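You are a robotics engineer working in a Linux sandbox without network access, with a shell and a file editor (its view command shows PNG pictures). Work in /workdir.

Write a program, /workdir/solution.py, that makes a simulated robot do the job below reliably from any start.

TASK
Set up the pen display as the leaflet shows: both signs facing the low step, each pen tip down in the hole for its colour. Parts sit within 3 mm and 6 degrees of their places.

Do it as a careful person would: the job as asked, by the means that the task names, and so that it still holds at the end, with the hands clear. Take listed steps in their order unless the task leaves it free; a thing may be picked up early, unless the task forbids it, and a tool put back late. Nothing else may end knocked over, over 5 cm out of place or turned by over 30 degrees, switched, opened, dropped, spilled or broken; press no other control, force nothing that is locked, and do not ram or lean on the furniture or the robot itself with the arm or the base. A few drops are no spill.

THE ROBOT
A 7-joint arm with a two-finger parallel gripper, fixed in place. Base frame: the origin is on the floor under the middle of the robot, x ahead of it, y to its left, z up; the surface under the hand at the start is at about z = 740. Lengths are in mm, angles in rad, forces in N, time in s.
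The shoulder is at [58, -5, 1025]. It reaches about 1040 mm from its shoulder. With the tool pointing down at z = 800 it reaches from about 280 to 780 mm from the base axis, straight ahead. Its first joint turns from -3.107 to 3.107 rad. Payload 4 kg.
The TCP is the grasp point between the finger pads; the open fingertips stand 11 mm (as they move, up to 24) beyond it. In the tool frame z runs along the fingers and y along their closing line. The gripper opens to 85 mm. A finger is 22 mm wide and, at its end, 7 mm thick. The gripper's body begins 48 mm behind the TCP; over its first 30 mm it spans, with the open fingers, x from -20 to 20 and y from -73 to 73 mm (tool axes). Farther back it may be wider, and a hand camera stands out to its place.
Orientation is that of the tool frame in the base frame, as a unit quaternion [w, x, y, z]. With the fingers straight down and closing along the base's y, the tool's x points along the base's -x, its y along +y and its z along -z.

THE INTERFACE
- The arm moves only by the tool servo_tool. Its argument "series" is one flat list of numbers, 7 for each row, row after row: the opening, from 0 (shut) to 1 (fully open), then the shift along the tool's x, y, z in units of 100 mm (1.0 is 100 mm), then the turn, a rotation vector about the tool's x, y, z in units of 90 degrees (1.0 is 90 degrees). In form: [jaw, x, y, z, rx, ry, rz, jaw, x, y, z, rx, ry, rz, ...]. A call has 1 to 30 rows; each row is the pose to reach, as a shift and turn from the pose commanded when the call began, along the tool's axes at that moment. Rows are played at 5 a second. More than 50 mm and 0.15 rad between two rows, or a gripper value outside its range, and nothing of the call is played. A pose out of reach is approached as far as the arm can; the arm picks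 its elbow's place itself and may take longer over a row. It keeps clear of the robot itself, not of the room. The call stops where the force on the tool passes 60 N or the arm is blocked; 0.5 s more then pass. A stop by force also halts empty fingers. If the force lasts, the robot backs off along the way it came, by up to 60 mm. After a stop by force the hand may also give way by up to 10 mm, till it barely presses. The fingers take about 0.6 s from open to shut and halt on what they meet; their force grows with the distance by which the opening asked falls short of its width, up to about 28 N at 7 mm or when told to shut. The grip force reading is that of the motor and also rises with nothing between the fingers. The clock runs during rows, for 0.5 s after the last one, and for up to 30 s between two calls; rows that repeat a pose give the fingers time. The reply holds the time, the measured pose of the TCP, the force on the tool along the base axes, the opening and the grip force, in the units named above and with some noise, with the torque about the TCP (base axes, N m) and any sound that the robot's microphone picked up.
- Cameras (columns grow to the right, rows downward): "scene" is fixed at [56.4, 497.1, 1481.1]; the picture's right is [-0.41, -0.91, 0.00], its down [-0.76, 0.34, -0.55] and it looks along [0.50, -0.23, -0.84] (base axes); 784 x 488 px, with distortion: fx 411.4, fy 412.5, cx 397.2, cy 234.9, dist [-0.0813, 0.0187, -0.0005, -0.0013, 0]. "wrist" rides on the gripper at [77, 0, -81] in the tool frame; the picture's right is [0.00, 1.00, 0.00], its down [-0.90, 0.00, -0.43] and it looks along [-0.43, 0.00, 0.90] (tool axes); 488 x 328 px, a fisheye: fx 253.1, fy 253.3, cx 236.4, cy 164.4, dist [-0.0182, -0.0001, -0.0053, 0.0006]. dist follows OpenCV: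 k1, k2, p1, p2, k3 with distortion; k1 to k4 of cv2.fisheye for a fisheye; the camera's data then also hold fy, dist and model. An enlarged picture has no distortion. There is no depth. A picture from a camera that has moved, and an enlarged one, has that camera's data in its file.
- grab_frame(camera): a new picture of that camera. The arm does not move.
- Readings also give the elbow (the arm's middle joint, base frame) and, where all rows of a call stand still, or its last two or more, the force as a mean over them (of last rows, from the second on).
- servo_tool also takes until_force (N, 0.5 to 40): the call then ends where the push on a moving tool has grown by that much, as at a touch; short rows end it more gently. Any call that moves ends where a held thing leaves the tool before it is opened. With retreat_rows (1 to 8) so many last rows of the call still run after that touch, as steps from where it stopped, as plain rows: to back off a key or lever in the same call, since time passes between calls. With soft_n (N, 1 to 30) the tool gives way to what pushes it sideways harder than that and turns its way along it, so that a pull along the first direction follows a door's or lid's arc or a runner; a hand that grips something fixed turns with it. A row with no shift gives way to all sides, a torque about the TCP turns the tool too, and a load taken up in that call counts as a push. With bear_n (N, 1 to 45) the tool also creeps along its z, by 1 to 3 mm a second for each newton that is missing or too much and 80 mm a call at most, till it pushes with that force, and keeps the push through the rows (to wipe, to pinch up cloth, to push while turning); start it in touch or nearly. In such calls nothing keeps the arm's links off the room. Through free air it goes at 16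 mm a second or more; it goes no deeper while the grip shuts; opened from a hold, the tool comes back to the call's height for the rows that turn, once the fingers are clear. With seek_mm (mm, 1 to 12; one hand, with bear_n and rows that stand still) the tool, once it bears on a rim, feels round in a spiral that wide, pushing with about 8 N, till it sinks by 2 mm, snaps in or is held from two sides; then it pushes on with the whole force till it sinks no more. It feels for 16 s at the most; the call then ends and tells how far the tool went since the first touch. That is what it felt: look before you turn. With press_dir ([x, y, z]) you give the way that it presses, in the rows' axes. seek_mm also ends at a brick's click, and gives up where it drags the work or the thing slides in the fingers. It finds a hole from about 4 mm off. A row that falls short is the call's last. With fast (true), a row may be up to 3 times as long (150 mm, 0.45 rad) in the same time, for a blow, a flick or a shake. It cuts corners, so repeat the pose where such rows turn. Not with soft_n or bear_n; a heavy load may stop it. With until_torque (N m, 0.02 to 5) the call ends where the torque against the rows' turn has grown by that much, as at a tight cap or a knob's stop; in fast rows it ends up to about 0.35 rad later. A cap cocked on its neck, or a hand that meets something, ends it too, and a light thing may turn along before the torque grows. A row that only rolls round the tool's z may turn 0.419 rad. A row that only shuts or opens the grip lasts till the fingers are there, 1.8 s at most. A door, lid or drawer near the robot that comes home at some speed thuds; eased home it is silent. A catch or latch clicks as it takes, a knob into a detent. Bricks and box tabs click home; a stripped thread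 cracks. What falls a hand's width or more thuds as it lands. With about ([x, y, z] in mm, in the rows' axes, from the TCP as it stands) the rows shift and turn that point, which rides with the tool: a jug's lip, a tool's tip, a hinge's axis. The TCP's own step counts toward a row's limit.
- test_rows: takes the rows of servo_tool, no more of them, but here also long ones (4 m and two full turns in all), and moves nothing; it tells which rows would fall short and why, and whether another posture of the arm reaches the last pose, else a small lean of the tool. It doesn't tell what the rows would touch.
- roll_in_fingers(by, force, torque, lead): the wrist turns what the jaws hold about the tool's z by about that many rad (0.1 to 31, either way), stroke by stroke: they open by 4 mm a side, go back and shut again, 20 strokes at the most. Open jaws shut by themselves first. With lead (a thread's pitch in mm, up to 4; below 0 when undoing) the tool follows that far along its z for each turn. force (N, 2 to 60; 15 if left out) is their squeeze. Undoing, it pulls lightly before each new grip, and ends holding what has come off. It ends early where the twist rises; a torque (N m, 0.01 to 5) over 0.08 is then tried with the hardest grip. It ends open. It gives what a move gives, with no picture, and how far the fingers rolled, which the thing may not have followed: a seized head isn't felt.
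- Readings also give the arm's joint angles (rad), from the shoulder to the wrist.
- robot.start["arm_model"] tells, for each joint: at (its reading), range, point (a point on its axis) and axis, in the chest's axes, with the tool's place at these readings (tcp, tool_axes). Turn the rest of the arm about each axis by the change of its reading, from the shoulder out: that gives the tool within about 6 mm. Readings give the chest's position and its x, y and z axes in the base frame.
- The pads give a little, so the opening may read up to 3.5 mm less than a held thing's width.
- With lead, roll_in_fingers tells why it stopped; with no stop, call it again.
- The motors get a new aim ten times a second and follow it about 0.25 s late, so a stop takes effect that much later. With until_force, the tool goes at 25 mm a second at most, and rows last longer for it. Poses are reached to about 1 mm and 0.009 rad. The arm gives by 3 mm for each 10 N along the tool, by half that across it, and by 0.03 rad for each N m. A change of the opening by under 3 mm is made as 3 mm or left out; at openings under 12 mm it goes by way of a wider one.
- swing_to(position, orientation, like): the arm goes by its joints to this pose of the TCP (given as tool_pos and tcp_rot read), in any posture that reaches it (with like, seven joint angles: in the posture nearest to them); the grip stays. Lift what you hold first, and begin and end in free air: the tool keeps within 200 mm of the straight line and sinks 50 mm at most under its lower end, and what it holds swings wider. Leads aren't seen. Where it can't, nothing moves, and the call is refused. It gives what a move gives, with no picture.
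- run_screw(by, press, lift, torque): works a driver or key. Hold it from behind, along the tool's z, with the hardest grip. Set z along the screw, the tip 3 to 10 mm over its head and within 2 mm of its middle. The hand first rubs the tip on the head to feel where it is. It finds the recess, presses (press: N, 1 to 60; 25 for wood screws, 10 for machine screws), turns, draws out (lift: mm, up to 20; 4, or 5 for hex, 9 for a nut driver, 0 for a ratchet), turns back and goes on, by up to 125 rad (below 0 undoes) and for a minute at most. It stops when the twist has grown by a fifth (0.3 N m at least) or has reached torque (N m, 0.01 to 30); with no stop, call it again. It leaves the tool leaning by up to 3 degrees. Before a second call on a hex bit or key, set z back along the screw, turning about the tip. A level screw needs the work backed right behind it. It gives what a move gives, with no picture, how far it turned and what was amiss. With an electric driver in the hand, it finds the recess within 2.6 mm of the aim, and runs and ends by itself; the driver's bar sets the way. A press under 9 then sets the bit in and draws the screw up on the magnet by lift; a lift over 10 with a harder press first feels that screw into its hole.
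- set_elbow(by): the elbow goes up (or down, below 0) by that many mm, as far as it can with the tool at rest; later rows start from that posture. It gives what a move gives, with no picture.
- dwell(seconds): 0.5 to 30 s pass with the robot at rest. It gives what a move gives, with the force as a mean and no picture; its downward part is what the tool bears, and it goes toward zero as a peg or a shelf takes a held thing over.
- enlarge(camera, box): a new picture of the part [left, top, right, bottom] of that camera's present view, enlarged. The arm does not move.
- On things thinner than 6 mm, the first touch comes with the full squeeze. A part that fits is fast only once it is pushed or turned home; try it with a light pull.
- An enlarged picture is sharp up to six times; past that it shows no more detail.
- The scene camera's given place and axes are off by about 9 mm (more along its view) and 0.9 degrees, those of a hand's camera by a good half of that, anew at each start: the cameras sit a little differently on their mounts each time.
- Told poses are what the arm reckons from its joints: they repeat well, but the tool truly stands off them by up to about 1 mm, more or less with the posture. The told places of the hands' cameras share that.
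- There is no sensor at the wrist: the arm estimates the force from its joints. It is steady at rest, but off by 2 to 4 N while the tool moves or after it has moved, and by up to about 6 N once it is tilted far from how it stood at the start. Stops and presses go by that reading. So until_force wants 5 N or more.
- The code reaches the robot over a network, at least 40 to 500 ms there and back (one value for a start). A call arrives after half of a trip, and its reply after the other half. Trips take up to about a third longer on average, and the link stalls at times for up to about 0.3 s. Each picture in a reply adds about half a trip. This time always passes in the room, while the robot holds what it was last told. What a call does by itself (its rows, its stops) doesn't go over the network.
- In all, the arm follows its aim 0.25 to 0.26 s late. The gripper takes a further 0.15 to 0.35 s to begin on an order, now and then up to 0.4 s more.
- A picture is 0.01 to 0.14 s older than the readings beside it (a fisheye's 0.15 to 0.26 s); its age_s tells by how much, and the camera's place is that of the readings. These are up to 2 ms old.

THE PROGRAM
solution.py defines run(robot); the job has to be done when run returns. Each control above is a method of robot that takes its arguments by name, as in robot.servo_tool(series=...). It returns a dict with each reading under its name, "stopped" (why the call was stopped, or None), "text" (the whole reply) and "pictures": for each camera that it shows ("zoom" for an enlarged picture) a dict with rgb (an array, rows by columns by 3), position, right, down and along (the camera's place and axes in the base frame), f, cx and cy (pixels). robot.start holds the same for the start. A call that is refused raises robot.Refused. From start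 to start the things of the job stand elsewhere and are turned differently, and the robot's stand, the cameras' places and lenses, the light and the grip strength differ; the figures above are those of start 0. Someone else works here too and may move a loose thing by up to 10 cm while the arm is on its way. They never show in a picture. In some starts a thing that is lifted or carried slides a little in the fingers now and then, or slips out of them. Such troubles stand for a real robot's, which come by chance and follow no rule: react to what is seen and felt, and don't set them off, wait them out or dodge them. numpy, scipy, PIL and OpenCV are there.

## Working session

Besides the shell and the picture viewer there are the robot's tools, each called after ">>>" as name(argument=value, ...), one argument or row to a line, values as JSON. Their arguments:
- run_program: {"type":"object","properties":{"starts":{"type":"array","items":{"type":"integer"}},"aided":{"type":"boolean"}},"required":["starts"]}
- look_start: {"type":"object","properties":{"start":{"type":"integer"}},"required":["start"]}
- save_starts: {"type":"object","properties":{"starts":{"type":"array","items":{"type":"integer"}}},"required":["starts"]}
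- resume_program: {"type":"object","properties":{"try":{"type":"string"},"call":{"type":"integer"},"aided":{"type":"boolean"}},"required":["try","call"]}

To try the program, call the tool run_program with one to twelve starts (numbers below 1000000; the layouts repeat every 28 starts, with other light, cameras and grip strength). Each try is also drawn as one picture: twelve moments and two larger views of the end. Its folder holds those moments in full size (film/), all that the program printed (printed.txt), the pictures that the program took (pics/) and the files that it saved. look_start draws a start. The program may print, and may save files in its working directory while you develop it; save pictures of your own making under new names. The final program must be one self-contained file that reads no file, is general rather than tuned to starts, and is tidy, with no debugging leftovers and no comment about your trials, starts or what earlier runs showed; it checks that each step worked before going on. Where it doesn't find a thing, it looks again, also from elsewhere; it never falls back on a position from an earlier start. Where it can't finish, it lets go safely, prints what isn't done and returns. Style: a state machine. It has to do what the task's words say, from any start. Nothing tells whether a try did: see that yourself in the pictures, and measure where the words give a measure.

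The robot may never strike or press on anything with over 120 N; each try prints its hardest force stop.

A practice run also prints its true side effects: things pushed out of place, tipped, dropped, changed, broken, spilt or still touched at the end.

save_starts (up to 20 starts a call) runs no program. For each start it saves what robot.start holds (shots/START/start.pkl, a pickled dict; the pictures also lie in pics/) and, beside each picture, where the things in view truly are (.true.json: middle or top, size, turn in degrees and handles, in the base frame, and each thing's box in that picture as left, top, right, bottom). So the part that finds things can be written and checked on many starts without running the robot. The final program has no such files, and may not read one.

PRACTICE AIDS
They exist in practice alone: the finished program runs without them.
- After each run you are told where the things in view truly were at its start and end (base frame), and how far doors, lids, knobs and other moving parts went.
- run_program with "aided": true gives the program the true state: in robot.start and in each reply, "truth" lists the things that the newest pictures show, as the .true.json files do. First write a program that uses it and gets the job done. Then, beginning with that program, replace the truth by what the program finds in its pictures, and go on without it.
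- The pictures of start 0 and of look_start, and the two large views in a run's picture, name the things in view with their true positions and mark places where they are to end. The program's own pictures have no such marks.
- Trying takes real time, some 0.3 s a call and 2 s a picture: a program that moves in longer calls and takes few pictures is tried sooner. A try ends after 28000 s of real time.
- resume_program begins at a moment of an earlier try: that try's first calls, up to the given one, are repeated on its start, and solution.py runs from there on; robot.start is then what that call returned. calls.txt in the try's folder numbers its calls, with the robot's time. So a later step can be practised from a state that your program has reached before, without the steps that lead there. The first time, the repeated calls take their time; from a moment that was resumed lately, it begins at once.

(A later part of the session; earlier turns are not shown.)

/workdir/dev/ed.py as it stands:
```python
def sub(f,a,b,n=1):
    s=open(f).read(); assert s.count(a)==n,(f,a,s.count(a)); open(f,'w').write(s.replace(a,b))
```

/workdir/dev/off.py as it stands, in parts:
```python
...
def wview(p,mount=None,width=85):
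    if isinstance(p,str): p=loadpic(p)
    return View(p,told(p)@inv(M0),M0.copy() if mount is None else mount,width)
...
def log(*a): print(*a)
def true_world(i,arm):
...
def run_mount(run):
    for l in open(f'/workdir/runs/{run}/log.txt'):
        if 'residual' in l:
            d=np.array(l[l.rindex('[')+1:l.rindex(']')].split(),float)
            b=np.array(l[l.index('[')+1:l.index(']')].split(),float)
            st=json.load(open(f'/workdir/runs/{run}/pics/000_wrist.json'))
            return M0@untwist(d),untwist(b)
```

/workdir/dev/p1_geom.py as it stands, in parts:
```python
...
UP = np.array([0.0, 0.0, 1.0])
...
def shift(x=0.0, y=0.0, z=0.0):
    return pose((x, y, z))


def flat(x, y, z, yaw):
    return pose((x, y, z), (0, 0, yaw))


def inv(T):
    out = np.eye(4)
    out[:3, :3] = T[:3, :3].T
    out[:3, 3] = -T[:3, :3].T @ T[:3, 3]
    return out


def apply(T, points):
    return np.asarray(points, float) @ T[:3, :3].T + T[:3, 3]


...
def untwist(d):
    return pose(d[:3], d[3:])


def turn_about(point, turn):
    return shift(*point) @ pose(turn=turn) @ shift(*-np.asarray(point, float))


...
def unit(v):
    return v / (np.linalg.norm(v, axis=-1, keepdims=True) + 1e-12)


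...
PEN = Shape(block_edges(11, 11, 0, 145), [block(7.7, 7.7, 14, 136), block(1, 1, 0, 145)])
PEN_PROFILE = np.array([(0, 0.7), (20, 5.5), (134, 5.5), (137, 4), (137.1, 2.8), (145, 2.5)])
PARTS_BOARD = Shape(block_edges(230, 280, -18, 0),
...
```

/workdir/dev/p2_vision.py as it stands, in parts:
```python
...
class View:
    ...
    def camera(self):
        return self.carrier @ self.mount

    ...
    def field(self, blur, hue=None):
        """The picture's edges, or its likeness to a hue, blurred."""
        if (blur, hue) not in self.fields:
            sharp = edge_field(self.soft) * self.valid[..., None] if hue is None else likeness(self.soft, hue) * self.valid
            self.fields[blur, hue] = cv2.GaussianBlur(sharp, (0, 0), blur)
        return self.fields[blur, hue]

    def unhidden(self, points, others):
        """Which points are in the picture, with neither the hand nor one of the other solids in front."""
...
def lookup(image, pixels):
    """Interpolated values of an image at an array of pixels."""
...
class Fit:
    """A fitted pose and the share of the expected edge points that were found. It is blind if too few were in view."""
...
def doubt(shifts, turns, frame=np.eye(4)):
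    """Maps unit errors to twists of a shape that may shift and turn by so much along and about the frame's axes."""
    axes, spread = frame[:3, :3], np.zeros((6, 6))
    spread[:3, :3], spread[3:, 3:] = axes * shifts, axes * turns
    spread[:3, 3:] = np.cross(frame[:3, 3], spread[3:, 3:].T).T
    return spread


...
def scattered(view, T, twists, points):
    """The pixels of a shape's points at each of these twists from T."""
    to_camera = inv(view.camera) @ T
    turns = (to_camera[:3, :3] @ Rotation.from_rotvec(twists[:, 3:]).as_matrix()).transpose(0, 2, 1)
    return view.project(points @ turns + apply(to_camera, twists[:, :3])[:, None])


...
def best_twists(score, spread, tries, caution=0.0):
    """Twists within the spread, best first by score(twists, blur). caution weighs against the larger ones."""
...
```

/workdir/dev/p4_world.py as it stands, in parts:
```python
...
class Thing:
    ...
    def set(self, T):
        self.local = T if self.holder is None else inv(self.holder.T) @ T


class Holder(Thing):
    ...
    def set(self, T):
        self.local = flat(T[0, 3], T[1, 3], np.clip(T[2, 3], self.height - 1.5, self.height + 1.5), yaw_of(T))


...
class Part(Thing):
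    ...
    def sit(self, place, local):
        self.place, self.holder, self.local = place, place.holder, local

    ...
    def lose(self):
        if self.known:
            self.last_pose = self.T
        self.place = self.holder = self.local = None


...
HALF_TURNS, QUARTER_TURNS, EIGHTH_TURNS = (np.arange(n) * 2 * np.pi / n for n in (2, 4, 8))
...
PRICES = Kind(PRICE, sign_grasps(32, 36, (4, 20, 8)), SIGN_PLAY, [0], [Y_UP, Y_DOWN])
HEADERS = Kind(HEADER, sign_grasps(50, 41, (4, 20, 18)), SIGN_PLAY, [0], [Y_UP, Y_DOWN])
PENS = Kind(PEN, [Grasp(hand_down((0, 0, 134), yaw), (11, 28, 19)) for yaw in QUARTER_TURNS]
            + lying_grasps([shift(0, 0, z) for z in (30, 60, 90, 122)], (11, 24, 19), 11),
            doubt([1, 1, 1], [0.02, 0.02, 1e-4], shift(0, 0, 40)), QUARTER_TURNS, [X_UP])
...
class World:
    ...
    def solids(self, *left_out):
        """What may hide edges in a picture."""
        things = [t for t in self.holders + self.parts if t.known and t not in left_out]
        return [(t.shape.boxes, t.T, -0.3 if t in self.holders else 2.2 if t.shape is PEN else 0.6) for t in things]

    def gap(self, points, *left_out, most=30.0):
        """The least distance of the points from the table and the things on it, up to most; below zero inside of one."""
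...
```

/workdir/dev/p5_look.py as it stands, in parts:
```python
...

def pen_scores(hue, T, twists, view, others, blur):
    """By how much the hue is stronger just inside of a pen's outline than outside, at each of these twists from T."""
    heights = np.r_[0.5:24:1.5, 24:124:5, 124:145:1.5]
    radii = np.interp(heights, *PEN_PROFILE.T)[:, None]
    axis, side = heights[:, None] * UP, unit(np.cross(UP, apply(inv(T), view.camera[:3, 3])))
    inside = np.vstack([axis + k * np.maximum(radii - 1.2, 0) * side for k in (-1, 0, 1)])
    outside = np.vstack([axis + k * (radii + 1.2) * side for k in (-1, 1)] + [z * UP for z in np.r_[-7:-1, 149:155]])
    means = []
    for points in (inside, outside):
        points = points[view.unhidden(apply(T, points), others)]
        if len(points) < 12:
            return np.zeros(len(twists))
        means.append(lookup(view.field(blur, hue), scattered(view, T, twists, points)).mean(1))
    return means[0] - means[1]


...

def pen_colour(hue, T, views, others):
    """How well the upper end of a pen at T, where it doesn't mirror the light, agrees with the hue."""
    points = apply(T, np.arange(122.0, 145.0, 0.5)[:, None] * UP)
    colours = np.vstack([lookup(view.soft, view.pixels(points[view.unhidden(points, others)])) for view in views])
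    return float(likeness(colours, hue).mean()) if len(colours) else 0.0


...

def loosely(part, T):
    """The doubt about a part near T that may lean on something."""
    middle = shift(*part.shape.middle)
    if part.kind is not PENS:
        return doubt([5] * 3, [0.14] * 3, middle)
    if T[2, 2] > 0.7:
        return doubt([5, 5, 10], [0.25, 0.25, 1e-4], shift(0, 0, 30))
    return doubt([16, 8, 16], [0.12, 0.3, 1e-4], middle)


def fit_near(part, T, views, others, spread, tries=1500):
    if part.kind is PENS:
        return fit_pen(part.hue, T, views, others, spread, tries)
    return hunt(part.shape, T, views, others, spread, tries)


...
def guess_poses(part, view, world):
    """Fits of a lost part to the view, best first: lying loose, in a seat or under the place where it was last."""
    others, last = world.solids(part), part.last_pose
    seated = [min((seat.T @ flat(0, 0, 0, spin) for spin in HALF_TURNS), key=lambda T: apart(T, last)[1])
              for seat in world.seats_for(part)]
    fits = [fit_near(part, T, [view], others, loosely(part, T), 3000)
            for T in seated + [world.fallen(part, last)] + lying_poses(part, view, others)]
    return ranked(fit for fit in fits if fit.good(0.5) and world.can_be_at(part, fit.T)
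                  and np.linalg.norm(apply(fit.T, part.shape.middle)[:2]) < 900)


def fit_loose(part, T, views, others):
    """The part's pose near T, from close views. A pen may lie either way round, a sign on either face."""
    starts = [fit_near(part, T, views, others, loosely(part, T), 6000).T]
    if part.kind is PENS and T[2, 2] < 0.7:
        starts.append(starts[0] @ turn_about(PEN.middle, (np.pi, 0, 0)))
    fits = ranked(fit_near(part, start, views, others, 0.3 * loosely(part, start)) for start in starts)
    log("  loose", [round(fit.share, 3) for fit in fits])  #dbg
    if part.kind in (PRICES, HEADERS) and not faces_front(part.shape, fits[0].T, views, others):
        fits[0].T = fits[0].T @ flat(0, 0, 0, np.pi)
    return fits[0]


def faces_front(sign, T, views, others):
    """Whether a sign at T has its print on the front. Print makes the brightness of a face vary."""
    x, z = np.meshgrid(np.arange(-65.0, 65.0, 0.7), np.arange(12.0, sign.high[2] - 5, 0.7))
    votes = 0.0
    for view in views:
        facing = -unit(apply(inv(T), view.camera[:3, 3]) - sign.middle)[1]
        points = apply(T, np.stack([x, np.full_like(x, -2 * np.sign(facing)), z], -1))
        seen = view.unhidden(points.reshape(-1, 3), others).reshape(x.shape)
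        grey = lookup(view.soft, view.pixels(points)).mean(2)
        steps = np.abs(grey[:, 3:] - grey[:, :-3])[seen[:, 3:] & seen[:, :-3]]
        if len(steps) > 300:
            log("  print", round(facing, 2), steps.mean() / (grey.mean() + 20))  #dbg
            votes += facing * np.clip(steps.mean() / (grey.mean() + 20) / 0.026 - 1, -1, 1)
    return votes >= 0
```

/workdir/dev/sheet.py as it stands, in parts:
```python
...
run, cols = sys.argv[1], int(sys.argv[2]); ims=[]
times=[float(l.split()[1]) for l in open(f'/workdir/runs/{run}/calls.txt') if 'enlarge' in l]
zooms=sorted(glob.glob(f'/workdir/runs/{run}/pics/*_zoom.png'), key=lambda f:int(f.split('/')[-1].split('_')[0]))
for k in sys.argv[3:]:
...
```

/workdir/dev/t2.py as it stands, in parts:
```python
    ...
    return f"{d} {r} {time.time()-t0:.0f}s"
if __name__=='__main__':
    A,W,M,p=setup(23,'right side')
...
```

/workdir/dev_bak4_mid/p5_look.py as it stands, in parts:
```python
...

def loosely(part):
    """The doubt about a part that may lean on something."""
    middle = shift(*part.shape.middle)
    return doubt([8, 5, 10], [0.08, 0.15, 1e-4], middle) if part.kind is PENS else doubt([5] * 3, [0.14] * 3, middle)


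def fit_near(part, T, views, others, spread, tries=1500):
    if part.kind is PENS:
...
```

View /workdir/dev/a.png

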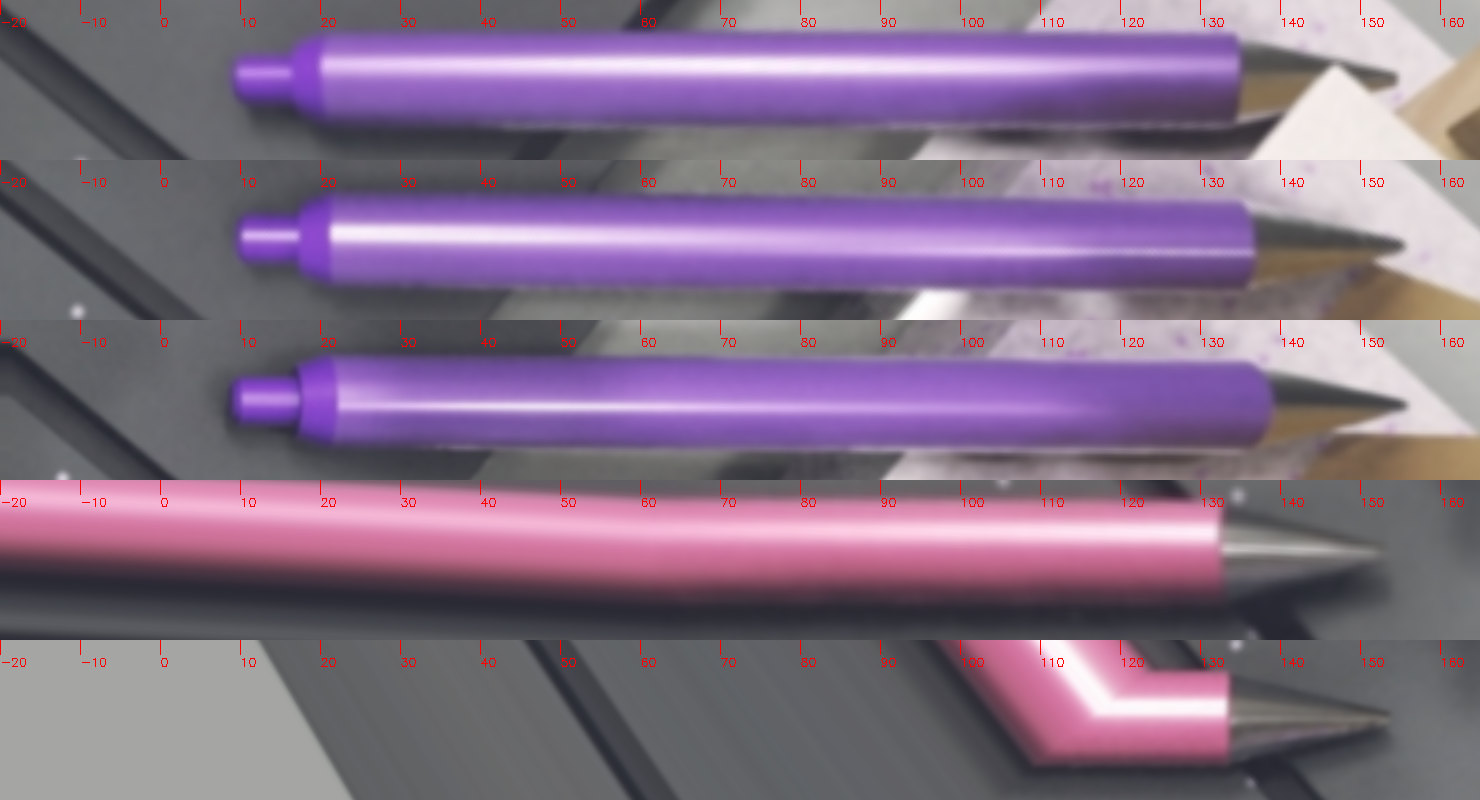

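```bash
cd /workdir/dev && python3 - <<'E'
from ed import sub
s=open('p5_look.py').read()
a=s.index('def pen_scores('); b=s.index('def pen_colour(')
s=s[:a]+'''def pen_samples(eye):
    """Points on a pen's coloured part, and points just outside of that part's outline as it is seen from eye."""
    heights = np.r_[21.5:32:1.5, 32:128:6, 128:144.5:1]
    axis, radii = heights[:, None] * UP, np.interp(heights, *PEN_COLOURED)[:, None]
    side = unit(np.cross(UP, eye))
    spokes = [np.cos(angle) * side + np.sin(angle) * np.cross(UP, side) for angle in EIGHTH_TURNS]
    inside = np.vstack([axis + k * (radii - 1.2) * side for k in (-1, 0, 1)])
    around = np.vstack([axis + (radii + 1.5) * spoke for spoke in spokes]
                       + [z * UP + r * spoke for z, r in ((18.5, 4), (16.5, 4), (146.5, 1.5)) for spoke in spokes])
    rays = around[:, None] + unit(around - eye)[:, None] * np.arange(-30, 31, 1.5)[:, None]
    covered = np.hypot(rays[..., 0], rays[..., 1]) < np.interp(rays[..., 2], *PEN_COLOURED, left=-1, right=-1) + 0.7
    return inside, around[~covered.any(1)]


def fit_pen(hue, T, views, others, spread, tries=1500):
    """A pen's glitter blurs its edges, so it is fitted by its colour. The colour's contrast stands for the share."""
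    samples = [(view, [points[view.unhidden(apply(T, points), others)]
                       for points in pen_samples(apply(inv(T), view.camera[:3, 3]))]) for view in views]

    def score(twists, blur):
        total = np.zeros(len(twists))
        for view, pair in samples:
            if min(map(len, pair)) >= 12:
                inside, outside = (lookup(view.field(blur, hue), scattered(view, T, twists, p)).mean(1) for p in pair)
                total += inside - outside
        return total / len(views)

    best = best_twists(score, spread, tries, 0.01)[:1]
    found = T @ untwist(best[0])
    in_view = sum(view.unhidden(apply(found, np.arange(20.0, 145.0)[:, None] * UP), others).sum() for view in views)
    return Fit(found, np.sqrt(max(score(best, 1.0)[0], 0.0) * 1.2), in_view)


'''+s[b:]
a=s.index('def loosely('); b=s.index('def fit_near(')
s=s[:a]+'''def loosely(part):
    """The doubt about a part that may lean on something."""
    middle = shift(*part.shape.middle)
    return doubt([12, 12, 14], [0.25, 0.25, 1e-4], middle) if part.kind is PENS else doubt([5] * 3, [0.14] * 3, middle)


'''+s[b:]
s=s.replace('loosely(part, T), 3000)','loosely(part), 3000)')
a=s.index('def fit_loose('); b=s.index('def faces_front(')
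s=s[:a]+'''def fit_loose(part, T, views, others):
    """The part's pose near T, from close views. A pen may lie either way round, a sign on either face."""
    def closing_in(T, scales):
        for scale in scales:
            fit = fit_near(part, T, views, others, scale * loosely(part), int(1500 + 4500 * scale))
            T = fit.T
        return fit

    fit = closing_in(T, (1.5, 1, 0.3) if part.kind is PENS else (1, 0.3))
    if part.kind is PENS:
        fits = [closing_in(fit.T @ turn_about((0, 0, 82.5), (flip, 0, 0)), (0.3, 0.1)) for flip in HALF_TURNS]
        log("  loose", [round(fit.share, 3) for fit in fits])  #dbg
        fit = max(fits, key=lambda fit: fit.share)
    if part.kind in (PRICES, HEADERS) and not faces_front(part.shape, fit.T, views, others):
        fit.T = fit.T @ flat(0, 0, 0, np.pi)
    return fit


'''+s[b:]
open('p5_look.py','w').write(s)
sub('p1_geom.py',"PEN_PROFILE = np.array([(0, 0.7), (20, 5.5), (134, 5.5), (137, 4), (137.1, 2.8), (145, 2.5)])",
"PEN_COLOURED = (20, 134, 137, 137.1, 145), (5.5, 5.5, 4, 2.8, 2.5)")
E
cat > pen_test.py <<'E'
from off import *
import re
def zoom_at(run,t):
    times=[float(l.split()[1]) for l in open(f'/workdir/runs/{run}/calls.txt') if 'enlarge' in l]
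    zooms=sorted(glob.glob(f'/workdir/runs/{run}/pics/*_zoom.png'), key=lambda f:int(f.split('/')[-1].split('_')[0]))
    return times,zooms
def examines(run):
    """(state line, examine line, two zoom files) by counting: examine views are the last two zooms before the next state's time for single examines"""
    L=open(f'/workdir/runs/{run}/log.txt').read().split('\n'); times,zooms=zoom_at(run,0); out=[]
    for i,l in enumerate(L):
        m=re.match(r'\[(\d+)\] (search|locate) (\w+) pen',l)
        if m:
            ex=[]
            for l2 in L[i+1:]:
                if l2.startswith('['): t1=int(l2[1:l2.index(']')]); break
                if 'examine' in l2: ex.append(l2)
            z=[f for t,f in zip(times,zooms) if int(m[1])+0.9<t<=t1+0.6]
            if len(z)==2*len(ex):
                for k,e in enumerate(ex): out.append((m[1],m[3],untwist(np.array(e[e.index('[')+1:e.index(']')].split(),float)),e.split(']')[1],z[2*k:2*k+2]))
    return out
def say(T): return f"mid {apply(T,PEN.middle).round(0)} axis {T[:3,2].round(2)}"
if __name__=='__main__':
  import off; off.log=lambda *a: print(*a,end=' ')
  for run in sys.argv[1:]:
    mount,base=run_mount(run); W=true_world(int(run.split('start')[1])%28,None); W.base.set(base)
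    for p in W.parts[:7]: p.sit(p.seat,p.seat.local)
    for l in open(f'/workdir/runs/{run}/log.txt'):
        if 'spot pen board' in l: W.pen_board.set(untwist(np.array(l[l.index('[')+1:l.index(']')].split(),float)))
    for p in W.pens: p.lose()
    for t,c,T,old,z in examines(run):
        if float(old.split()[0])<0.6: continue
        p=[p for p in W.pens if p.name.startswith(c)][0]; t0=time.time()
        f=fit_loose(p,T,[wview(x,mount,22) for x in z],W.solids(p))
        print(t,c,z[0][-12:-9],'old',old.split()[0],say(T),'NEW',round(f.share,2),f.count,say(f.T),'gap',round(W.gap(apply(f.T,p.kind.points)),1),f'{time.time()-t0:.1f}s')
E
python3 pen_test.py 026_start101 026_start105 025_start22 026_start22 | sed 's/  */ /g; s/\. / /g'
```

```text
 loose [0.701, 0.683] 521 green 285 old 0.68 mid [581 74 868.] axis [ 0.07 -0.17 0.98] NEW 0.7 175 mid [581 75 869.] axis [ 0.04 -0.19 0.98] gap 30.0 2.1s
 loose [0.743, 0.815] 521 green 290 old 0.81 mid [575 73 821.] axis [-0.01 0.08 -1 ] NEW 0.81 139 mid [573 75 825.] axis [ 0.13 -0.08 0.99] gap 13.2 0.5s
 loose [0.788, 0.749] 521 green 298 old 0.75 mid [579 60 833.] axis [0.06 0.2 0.98] NEW 0.79 197 mid [581 52 831.] axis [0.02 0.32 0.95] gap 22.4 1.7s
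 loose [0.86, 0.812] 521 green 311 old 0.77 mid [576 70 832.] axis [0.09 0.06 0.99] NEW 0.86 188 mid [580 59 830.] axis [0.03 0.24 0.97] gap 19.9 1.8s
 loose [0.829, 0.887] 635 green 341 old 0.86 mid [570 114 811.] axis [-0.07 0.78 0.63] NEW 0.89 222 mid [571 124 836.] axis [-0.03 -0.36 -0.93] gap 27.7 1.6s
 loose [0.89, 0.884] 700 green 374 old 0.89 mid [571 114 818.] axis [-0.04 0.65 0.76] NEW 0.89 207 mid [569 127 816.] axis [-0.01 0.51 0.86] gap 13.1 1.5s
 loose [0.954, 0.904] 743 green 395 old 0.9 mid [568 130 820.] axis [-0.06 0.73 0.68] NEW 0.95 232 mid [567 133 814.] axis [-0.04 0.66 0.75] gap 19.4 1.7s
 loose [0.943, 0.869] 759 green 402 old 0.83 mid [571 130 845.] axis [0.01 0.46 0.89] NEW 0.94 236 mid [568 134 817.] axis [-0.04 0.65 0.76] gap 22.0 1.9s
 loose [0.944, 0.873] 801 green 425 old 0.85 mid [571 130 844.] axis [0.01 0.46 0.89] NEW 0.94 236 mid [568 134 817.] axis [-0.04 0.66 0.75] gap 21.4 1.8s
 loose [0.85, 0.942] 895 purple 472 old 0.88 mid [508 305 768.] axis [-1 -0.04 0.05] NEW 0.94 235 mid [500 304 770.] axis [ 1 0.04 -0.07] gap 3.0 1.9s
 loose [0.629, 0.636] 956 purple 503 old 0.62 mid [696 123 812.] axis [ 0.22 0.02 -0.98] NEW 0.64 159 mid [701 124 790.] axis [-0.29 0 0.96] gap -19.2 1.8s
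 loose [0.787, 0.901] 1090 purple 577 old 0.73 mid [732 119 770.] axis [ 0.83 -0.41 -0.39] NEW 0.9 225 mid [736 114 757.] axis [-0.92 0.37 0.15] gap 4.8 1.9s
 loose [0.608, 0.746] 1259 gold 638 old 0.73 mid [526 191 784.] axis [ 0.29 -0.34 0.9 ] NEW 0.75 101 mid [545 174 812.] axis [-0.02 0.13 -0.99] gap -0.2 0.9s
 loose [0.591, 0.61] 1274 gold 647 old 0.61 mid [488 145 855.] axis [ 0.13 -0.11 0.99] NEW 0.61 118 mid [483 145 855.] axis [-0.08 0.11 -0.99] gap 30.0 1.2s
 loose [0.723, 0.725] 1274 gold 652 old 0.64 mid [610 122 828.] axis [-0.28 0.08 0.96] NEW 0.72 90 mid [600 133 805.] axis [ 0.41 -0.17 -0.9 ] gap -0.4 0.9s
 loose [0.669, 0.666] 1274 gold 657 old 0.61 mid [532 185 854.] axis [ 0.22 -0.22 0.95] NEW 0.67 134 mid [543 174 847.] axis [ 0.05 -0.13 0.99] gap 30.0 1.1s
 loose [0.613, 0.663] 1274 gold 679 old 0.7 mid [537 178 821.] axis [ 0.2 -0.26 0.94] NEW 0.66 93 mid [541 176 814.] axis [ 0.01 0.12 -0.99] gap 1.8 0.9s
 loose [0.588, 0.649] 1274 gold 687 old 0.63 mid [580 66 841.] axis [ 0.01 -0.22 0.97] NEW 0.65 139 mid [591 55 850.] axis [ 0.01 0.2 -0.98] gap 30.0 1.3s
 loose [0.0, 0.0] 1274 gold 700 old 0.72 mid [463 355 783.] axis [0.61 0.79 0.06] NEW 0.0 0 mid [419 311 774.] axis [ 0.86 0.08 -0.5 ] gap -3.2 0.1s
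 loose [0.739, 0.917] 1441 pink 734 old 0.74 mid [636 262 791.] axis [-0.88 -0.1 0.46] NEW 0.92 229 mid [623 255 767.] axis [ 0.98 0.21 -0 ] gap 22.4 1.6s
 loose [0.724, 0.906] 1441 pink 741 old 0.84 mid [631 257 763.] axis [-0.98 -0.21 -0 ] NEW 0.91 227 mid [623 255 765.] axis [ 0.98 0.21 -0.01] gap 20.5 1.5s
 loose [0.733, 0.913] 465 blue 281 old 0.77 mid [490 123 768.] axis [0.75 0.66 0.04] NEW 0.91 228 mid [495 127 766.] axis [-0.75 -0.66 -0.01] gap 21.5 1.3s
 loose [0.722, 0.912] 465 blue 289 old 0.72 mid [481 122 791.] axis [0.6 0.65 0.46] NEW 0.91 228 mid [495 127 766.] axis [-0.76 -0.66 -0.02] gap 21.1 1.6s
 loose [0.713, 0.87] 465 blue 303 old 0.77 mid [488 122 763.] axis [0.75 0.66 0 ] NEW 0.87 217 mid [494 127 765.] axis [-0.75 -0.66 -0.01] gap 20.6 1.5s
 loose [0.759, 0.862] 595 blue 344 old 0.77 mid [188 452 763.] axis [-0.74 -0.67 -0 ] NEW 0.86 215 mid [181 446 766.] axis [ 0.74 0.67 -0.01] gap 21.3 1.7s
 loose [0.724, 0.589] 603 blue 351 old 0.65 mid [171 458 821.] axis [-0.41 -0.62 -0.67] NEW 0.72 166 mid [154 439 810.] axis [-0.18 -0.49 -0.85] gap 8.1 1.6s
 loose [0.751, 0.867] 603 blue 356 old 0.76 mid [188 453 763.] axis [-0.74 -0.67 -0 ] NEW 0.87 217 mid [181 446 767.] axis [ 0.74 0.67 -0.02] gap 21.7 1.4s
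 loose [0.751, 0.852] 603 blue 364 old 0.75 mid [188 453 763.] axis [-0.74 -0.67 -0 ] NEW 0.85 213 mid [181 447 767.] axis [ 0.74 0.67 -0.02] gap 21.8 1.8s
 loose [0.753, 0.859] 603 blue 369 old 0.75 mid [188 452 763.] axis [-0.74 -0.67 -0 ] NEW 0.86 215 mid [181 446 767.] axis [ 0.74 0.67 -0.02] gap 22.1 1.9s
 loose [0.751, 0.843] 603 blue 377 old 0.68 mid [190 464 795.] axis [-0.71 -0.47 0.52] NEW 0.84 211 mid [181 446 768.] axis [ 0.74 0.67 -0.03] gap 22.1 1.7s
 loose [0.752, 0.854] 603 blue 383 old 0.75 mid [188 452 763.] axis [-0.74 -0.67 -0 ] NEW 0.85 213 mid [181 446 766.] axis [ 0.74 0.67 -0.02] gap 21.4 1.5s
 loose [0.984, 0.939] 890 red 506 old 0.98 mid [635 28 839.] axis [ 0.02 -0.03 1 ] NEW 0.98 219 mid [635 29 837.] axis [ 0.02 -0.05 1 ] gap 25.0 1.2s
 loose [0.801, 0.971] 1012 pink 573 old 0.74 mid [580 263 772.] axis [-0.48 -0.73 -0.49] NEW 0.97 243 mid [579 254 748.] axis [0.63 0.78 0.01] gap 3.5 1.3s
 loose [0.688, 0.637] 1012 pink 580 old 0.72 mid [577 266 791.] axis [-0.44 -0.71 -0.55] NEW 0.69 172 mid [571 263 801.] axis [-0.36 -0.67 -0.64] gap 13.6 1.2s
 loose [0.657, 0.746] 1012 pink 587 old 0.73 mid [587 280 792.] axis [-0.55 -0.4 0.73] NEW 0.75 187 mid [580 269 788.] axis [ 0.61 0.52 -0.6 ] gap 4.3 1.2s
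 loose [0.799, 0.951] 1012 pink 592 old 0.77 mid [581 259 754.] axis [-0.64 -0.76 0.12] NEW 0.95 238 mid [579 254 748.] axis [0.63 0.78 0.01] gap 3.2 1.3s
 loose [0.63, 0.695] 1012 pink 597 old 0.63 mid [560 252 804.] axis [0.23 0.53 0.82] NEW 0.69 174 mid [549 238 799.] axis [-0.02 -0.39 -0.92] gap -8.2 1.3s
 loose [0.727, 0.661] 1012 pink 608 old 0.69 mid [590 279 783.] axis [-0.32 -0.59 -0.74] NEW 0.73 182 mid [567 252 787.] axis [-0.33 -0.62 -0.72] gap -5.8 1.6s
 loose [0.792, 0.953] 1122 pink 634 old 0.89 mid [582 259 746.] axis [-0.63 -0.78 -0.02] NEW 0.95 238 mid [578 254 747.] axis [0.63 0.78 0.01] gap 2.1 1.3s
 loose [0.698, 0.651] 539 purple 289 old 0.67 mid [571 63 813.] axis [-0.14 0.49 0.86] NEW 0.7 162 mid [565 63 797.] axis [-0.16 0.45 0.88] gap -7.4 1.2s
 loose [0.717, 0.681] 539 purple 295 old 0.72 mid [540 97 815.] axis [-0 -0.31 -0.95] NEW 0.72 172 mid [542 98 821.] axis [ 0.02 -0.36 -0.93] gap 12.6 1.2s
 loose [0.929, 0.806] 539 purple 300 old 0.9 mid [564 54 764.] axis [ 0.68 -0.73 -0 ] NEW 0.93 232 mid [564 55 766.] axis [ 0.68 -0.74 -0.02] gap 21.3 1.4s
 loose [0.674, 0.642] 767 purple 382 old 0.7 mid [587 45 810.] axis [0.26 0.04 0.96] NEW 0.67 154 mid [586 43 798.] axis [0.27 0.03 0.96] gap -12.2 1.3s
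 loose [0.665, 0.657] 812 purple 404 old 0.7 mid [586 43 800.] axis [ 0.33 -0.03 0.94] NEW 0.66 138 mid [580 44 787.] axis [ 0.4 -0.13 0.91] gap -19.2 1.1s
 loose [0.879, 0.983] 812 purple 409 old 0.89 mid [570 48 766.] axis [-0.67 0.74 0.08] NEW 0.98 246 mid [563 55 766.] axis [ 0.68 -0.74 -0.03] gap 20.4 1.6s
 loose [0.83, 0.815] 686 pink 358 old 0.85 mid [552 15 838.] axis [-0.03 -0.03 1 ] NEW 0.83 179 mid [551 18 833.] axis [ 0 -0.08 1 ] gap 20.6 1.1s
```

```bash
cd /workdir/dev && wc -l p*.py hooks.py && cat mk.sh && cat p1_geom.py
```

```text
  219 p1_geom.py
  255 p2_vision.py
  193 p3_arm.py
  301 p4_world.py
  154 p5_look.py
  170 p6_move.py
  483 p7_job.py
   34 pen_test.py
   29 plan_test.py
   54 hooks.py
 1892 total
#!/bin/bash
# mk.sh        -> development build (with log lines);  mk.sh final -> clean build
cd /workdir/dev
if [ "$1" = final ]; then cat p[0-9]_*.py | grep -v '#dbg' > ../solution.py
else cat p[0-9]_*.py dbg.py $1 > ../solution.py; fi
python3 -m py_compile ../solution.py
"""Assembles the pen display: sides, riser, rails, signs and pens, in the leaflet's order.

Every part is found by fitting its edge model to pictures of the hand camera.
Lengths are in mm, angles in rad, poses are 4 x 4 matrices in the robot's base frame.
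"""
from functools import lru_cache

import cv2
import numpy as np
from scipy.optimize import linear_sum_assignment
from scipy.spatial.transform import Rotation

TABLE_Z = 740.0
UP = np.array([0.0, 0.0, 1.0])


# ---------------------------------------------------------------- poses

def pose(p=(0, 0, 0), turn=(0, 0, 0)):
    T = np.eye(4)
    T[:3, :3] = Rotation.from_rotvec(np.asarray(turn, float)).as_matrix()
    T[:3, 3] = p
    return T


def shift(x=0.0, y=0.0, z=0.0):
    return pose((x, y, z))


def flat(x, y, z, yaw):
    return pose((x, y, z), (0, 0, yaw))


def inv(T):
    out = np.eye(4)
    out[:3, :3] = T[:3, :3].T
    out[:3, 3] = -T[:3, :3].T @ T[:3, 3]
    return out


def apply(T, points):
    return np.asarray(points, float) @ T[:3, :3].T + T[:3, 3]


def twist(T):
    """A pose as six numbers: its shift and its rotation vector."""
    return np.r_[T[:3, 3], Rotation.from_matrix(T[:3, :3]).as_rotvec()]


def untwist(d):
    return pose(d[:3], d[3:])


def turn_about(point, turn):
    return shift(*point) @ pose(turn=turn) @ shift(*-np.asarray(point, float))


def yaw_of(T):
    return np.arctan2(T[1, 0], T[0, 0])


def wrap(angle):
    return (angle + np.pi) % (2 * np.pi) - np.pi


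def unit(v):
    return v / (np.linalg.norm(v, axis=-1, keepdims=True) + 1e-12)


def apart(A, B):
    """The distance and the angle between two poses."""
    d = twist(inv(A) @ B)
    return np.linalg.norm(d[:3]), np.linalg.norm(d[3:])


def hand_down(p, yaw, lean=0.0):
    """Fingers down at p with the camera's side toward yaw; lean tips the wrist toward the camera's side."""
    return flat(*p, yaw) @ pose(turn=(0, lean, 0)) @ pose(turn=(np.pi, 0, 0))


# ---------------------------------------------------------------- shapes

class Shape:
    """Edges to look for and boxes that hide what is behind them."""

    def __init__(self, edges, boxes, spacing=2.5):
        self.boxes = np.array(boxes, float).reshape(-1, 2, 3)
        self.low, self.high = self.boxes[:, 0].min(0), self.boxes[:, 1].max(0)
        self.middle = (self.low + self.high) / 2
        self.edges, points, tangents = edges, [], []
        for a, b in np.array(edges, float):
            length = np.linalg.norm(b - a)
            n = max(3 if length > 3.5 else 1, int(length / spacing))
            along = 0.5 + (np.arange(n) - (n - 1) / 2) / n * max(0.6, 1 - 2 / length)
            points.append(a + along[:, None] * (b - a))
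            tangents.append(np.tile((b - a) / length, (n, 1)))
        self.points, self.tangents = np.vstack(points), np.vstack(tangents)
        self.corners = np.array([[b[i, 0], b[j, 1], b[k, 2]] for b in self.boxes
                                 for i in (0, 1) for j in (0, 1) for k in (0, 1)])


def ray_hits(eye, points, boxes, margin):
    """Which rays from eye to the points pass through one of the boxes, grown by margin."""
    rays = points - eye
    rays = np.where(np.abs(rays) < 1e-9, 1e-9, rays)[:, None]
    a, b = (boxes[:, 0] - margin - eye) / rays, (boxes[:, 1] + margin - eye) / rays
    enter, leave = np.minimum(a, b).max(2), np.maximum(a, b).min(2)
    return ((enter < leave) & (enter < 1) & (leave > 0)).any(1)


def loop(points):
    return list(zip(points, points[1:] + points[:1]))


def rectangle(x, y, z, dx, dy):
    return loop([(x + i * dx / 2, y + j * dy / 2, z) for i, j in ((-1, -1), (1, -1), (1, 1), (-1, 1))])


def circle(x, y, z, diameter):
    """Short tangents all round a circle."""
    r, edges = diameter / 2, []
    for a in np.arange(16) * np.pi / 8:
        c, s = np.cos(a), np.sin(a)
        edges.append(((x + r * c + s, y + r * s - c, z), (x + r * c - s, y + r * s + c, z)))
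    return edges


def block(dx, dy, z0, z1, x=0.0, y=0.0):
    return [(x - dx / 2, y - dy / 2, z0), (x + dx / 2, y + dy / 2, z1)]


def block_edges(dx, dy, z0, z1, x=0.0, y=0.0):
    top, bottom = rectangle(x, y, z1, dx, dy), rectangle(x, y, z0, dx, dy)
    return top + bottom + [(a[0], b[0]) for a, b in zip(top, bottom)]


def plate_edges(profile, place, thickness):
    """Edges of a plate cut to a profile; place(u, v, w) gives the point at depth w."""
    faces = [[place(u, v, w) for u, v in profile] for w in (-thickness / 2, thickness / 2)]
    return loop(faces[0]) + loop(faces[1]) + list(zip(*faces))


def side_shape():
    profile = [(-40, -14), (40, -14), (40, 0), (68, 0), (68, 190), (61.4, 190), (59.4, 188), (59.4, 178),
               (54.6, 178), (54.6, 188), (52.6, 190), (46, 190), (46, 80), (32, 80), (32, 92), (16, 92), (16, 80),
               (2, 80), (2, 48), (-14, 48), (-14, 60), (-30, 60), (-30, 48), (-43, 48), (-43, 26), (-49.6, 26),
               (-51.6, 24), (-51.6, 14), (-56.4, 14), (-56.4, 24), (-58.4, 26), (-66, 26), (-66, 0), (-40, 0)]
    spans = [(-40, 40, -14, 1), (-66, 68, 0, 14), (-66, -56.4, 0, 25), (-51.6, 68, 0, 25), (-43, 68, 0, 48),
             (-30, -14, 0, 60), (2, 68, 0, 80), (16, 32, 0, 92), (46, 68, 0, 178), (46, 54.6, 0, 189),
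             (59.4, 68, 0, 189)]
    return Shape(plate_edges(profile, lambda u, v, w: (w, u, v), 6),
                 [[(-3, a, z0), (3, b, z1)] for a, b, z0, z1 in spans])


def sign_shape(height, notch):
    half = [(69.6, 0), (71.4, 1.8), (71.4, notch), (78.6, notch), (78.6, 1.8), (80.4, 0), (95, 0),
            (95, height - 4), (91, height)]
    profile = half + [(-u, v) for u, v in half[::-1]]
    return Shape(plate_edges(profile, lambda u, v, w: (u, w, v), 4),
                 [block(190, 4, notch, height - 4), block(182, 4, notch, height), block(142.8, 4, 0, height),
                  block(16.4, 4, 0, height - 4, x=86.8), block(16.4, 4, 0, height - 4, x=-86.8)])


def joined(pieces):
    """One shape made of several, each given with its shift. Pens only hide things in it."""
    edges = [(np.add(a, at), np.add(b, at)) for shape, at in pieces if shape is not PEN for a, b in shape.edges]
    return Shape(edges, np.vstack([shape.boxes + at for shape, at in pieces]), spacing=4)


def holes(y, z, diameter):
    return [edge for x in (-40, 0, 40) for edge in circle(x, y, z, diameter)]


BASE = Shape(rectangle(0, 0, 0, 240, 160) + rectangle(-75, 0, 0, 6.5, 80.6) + rectangle(75, 0, 0, 6.5, 80.6)
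             + rectangle(0, 24, 0, 120.8, 36.8) + holes(-22, 0, 10), [block(240, 160, -24, 0)])
SIDE = side_shape()
SIDE_STEPS = Shape([(a, b) for a, b in SIDE.edges if a[0] != b[0]], SIDE.boxes, spacing=1.2)
RISER = Shape(block_edges(120, 36, 0, 38) + holes(0, 38, 10), [block(120, 36, 0, 38)])
RAIL = Shape(block_edges(180, 36, 0, 8) + holes(0, 8, 13.5) + rectangle(-75, 0, 8, 7, 17) + rectangle(75, 0, 8, 7, 17),
             [block(180, 36, 0, 8)])
HEADER = sign_shape(50, 12)
PRICE = sign_shape(32, 10)
PEN = Shape(block_edges(11, 11, 0, 145), [block(7.7, 7.7, 14, 136), block(1, 1, 0, 145)])
PEN_COLOURED = (20, 134, 137, 137.1, 145), (5.5, 5.5, 4, 2.8, 2.5)
PARTS_BOARD = Shape(block_edges(230, 280, -18, 0),
                    [block(230, 280, -18, 0), block(8, 104, 0, 8, -62, -80), block(8, 104, 0, 8, 62, -80)], spacing=4)
PEN_BOARD = Shape(block_edges(230, 280, -18, 0) + block_edges(160, 28, 0, 40, y=-100) + block_edges(160, 28, 0, 40, y=-40),
                  [block(230, 280, -18, 0), block(160, 28, 0, 40, y=-100), block(160, 28, 0, 40, y=-40)], spacing=4)


def finger_reach(width):
    """How far the fingertips stand beyond the TCP."""
    return 24.5 - 13 * (width / 85) ** 2


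def hand_boxes(width):
    """Boxes round the hand in the tool frame, at this opening."""
    w, tip = width / 2, finger_reach(width)
    fingers = [(11, w, w + 9, tip - 8, tip), (11, w, w + 14, tip - 38, tip - 8),
               (19, max(w - 8, 1), min(w + 30, 73), tip - 55, tip - 38), (19, 1, min(w + 46, 73), -48, tip - 55)]
    boxes = [[(-x, min(s * a, s * b), z0), (x, max(s * a, s * b), z1)] for x, a, b, z0, z1 in fingers for s in (-1, 1)]
    links = [block(42, 2 * min(w + 53, 73), -58, -46), block(42, 2 * min(w + 62, 73), -85, -58)]
    return np.array(boxes + links + [block(76, 76, -300, -85), block(20, 36, -128, -85, x=-48)], float)


@lru_cache(maxsize=None)
def hand_points(width):
    """Points all over the hand and its cameras, in the tool frame."""
    cameras = [block(62, 30, -125, -80, x=69), block(34, 92, -175, -140, x=55)]
    return np.vstack([box_points(box) for box in list(hand_boxes(width)) + cameras])


def box_points(box, spacing=7.0):
    """Points on the faces of a box."""
    low, high = np.asarray(box, float)
    ticks = [np.linspace(a, b, 2 + int((b - a) / spacing)) for a, b in zip(low, high)]
    points = np.stack(np.meshgrid(*ticks), -1).reshape(-1, 3)
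    return points[((points == low) | (points == high)).any(1)]
```

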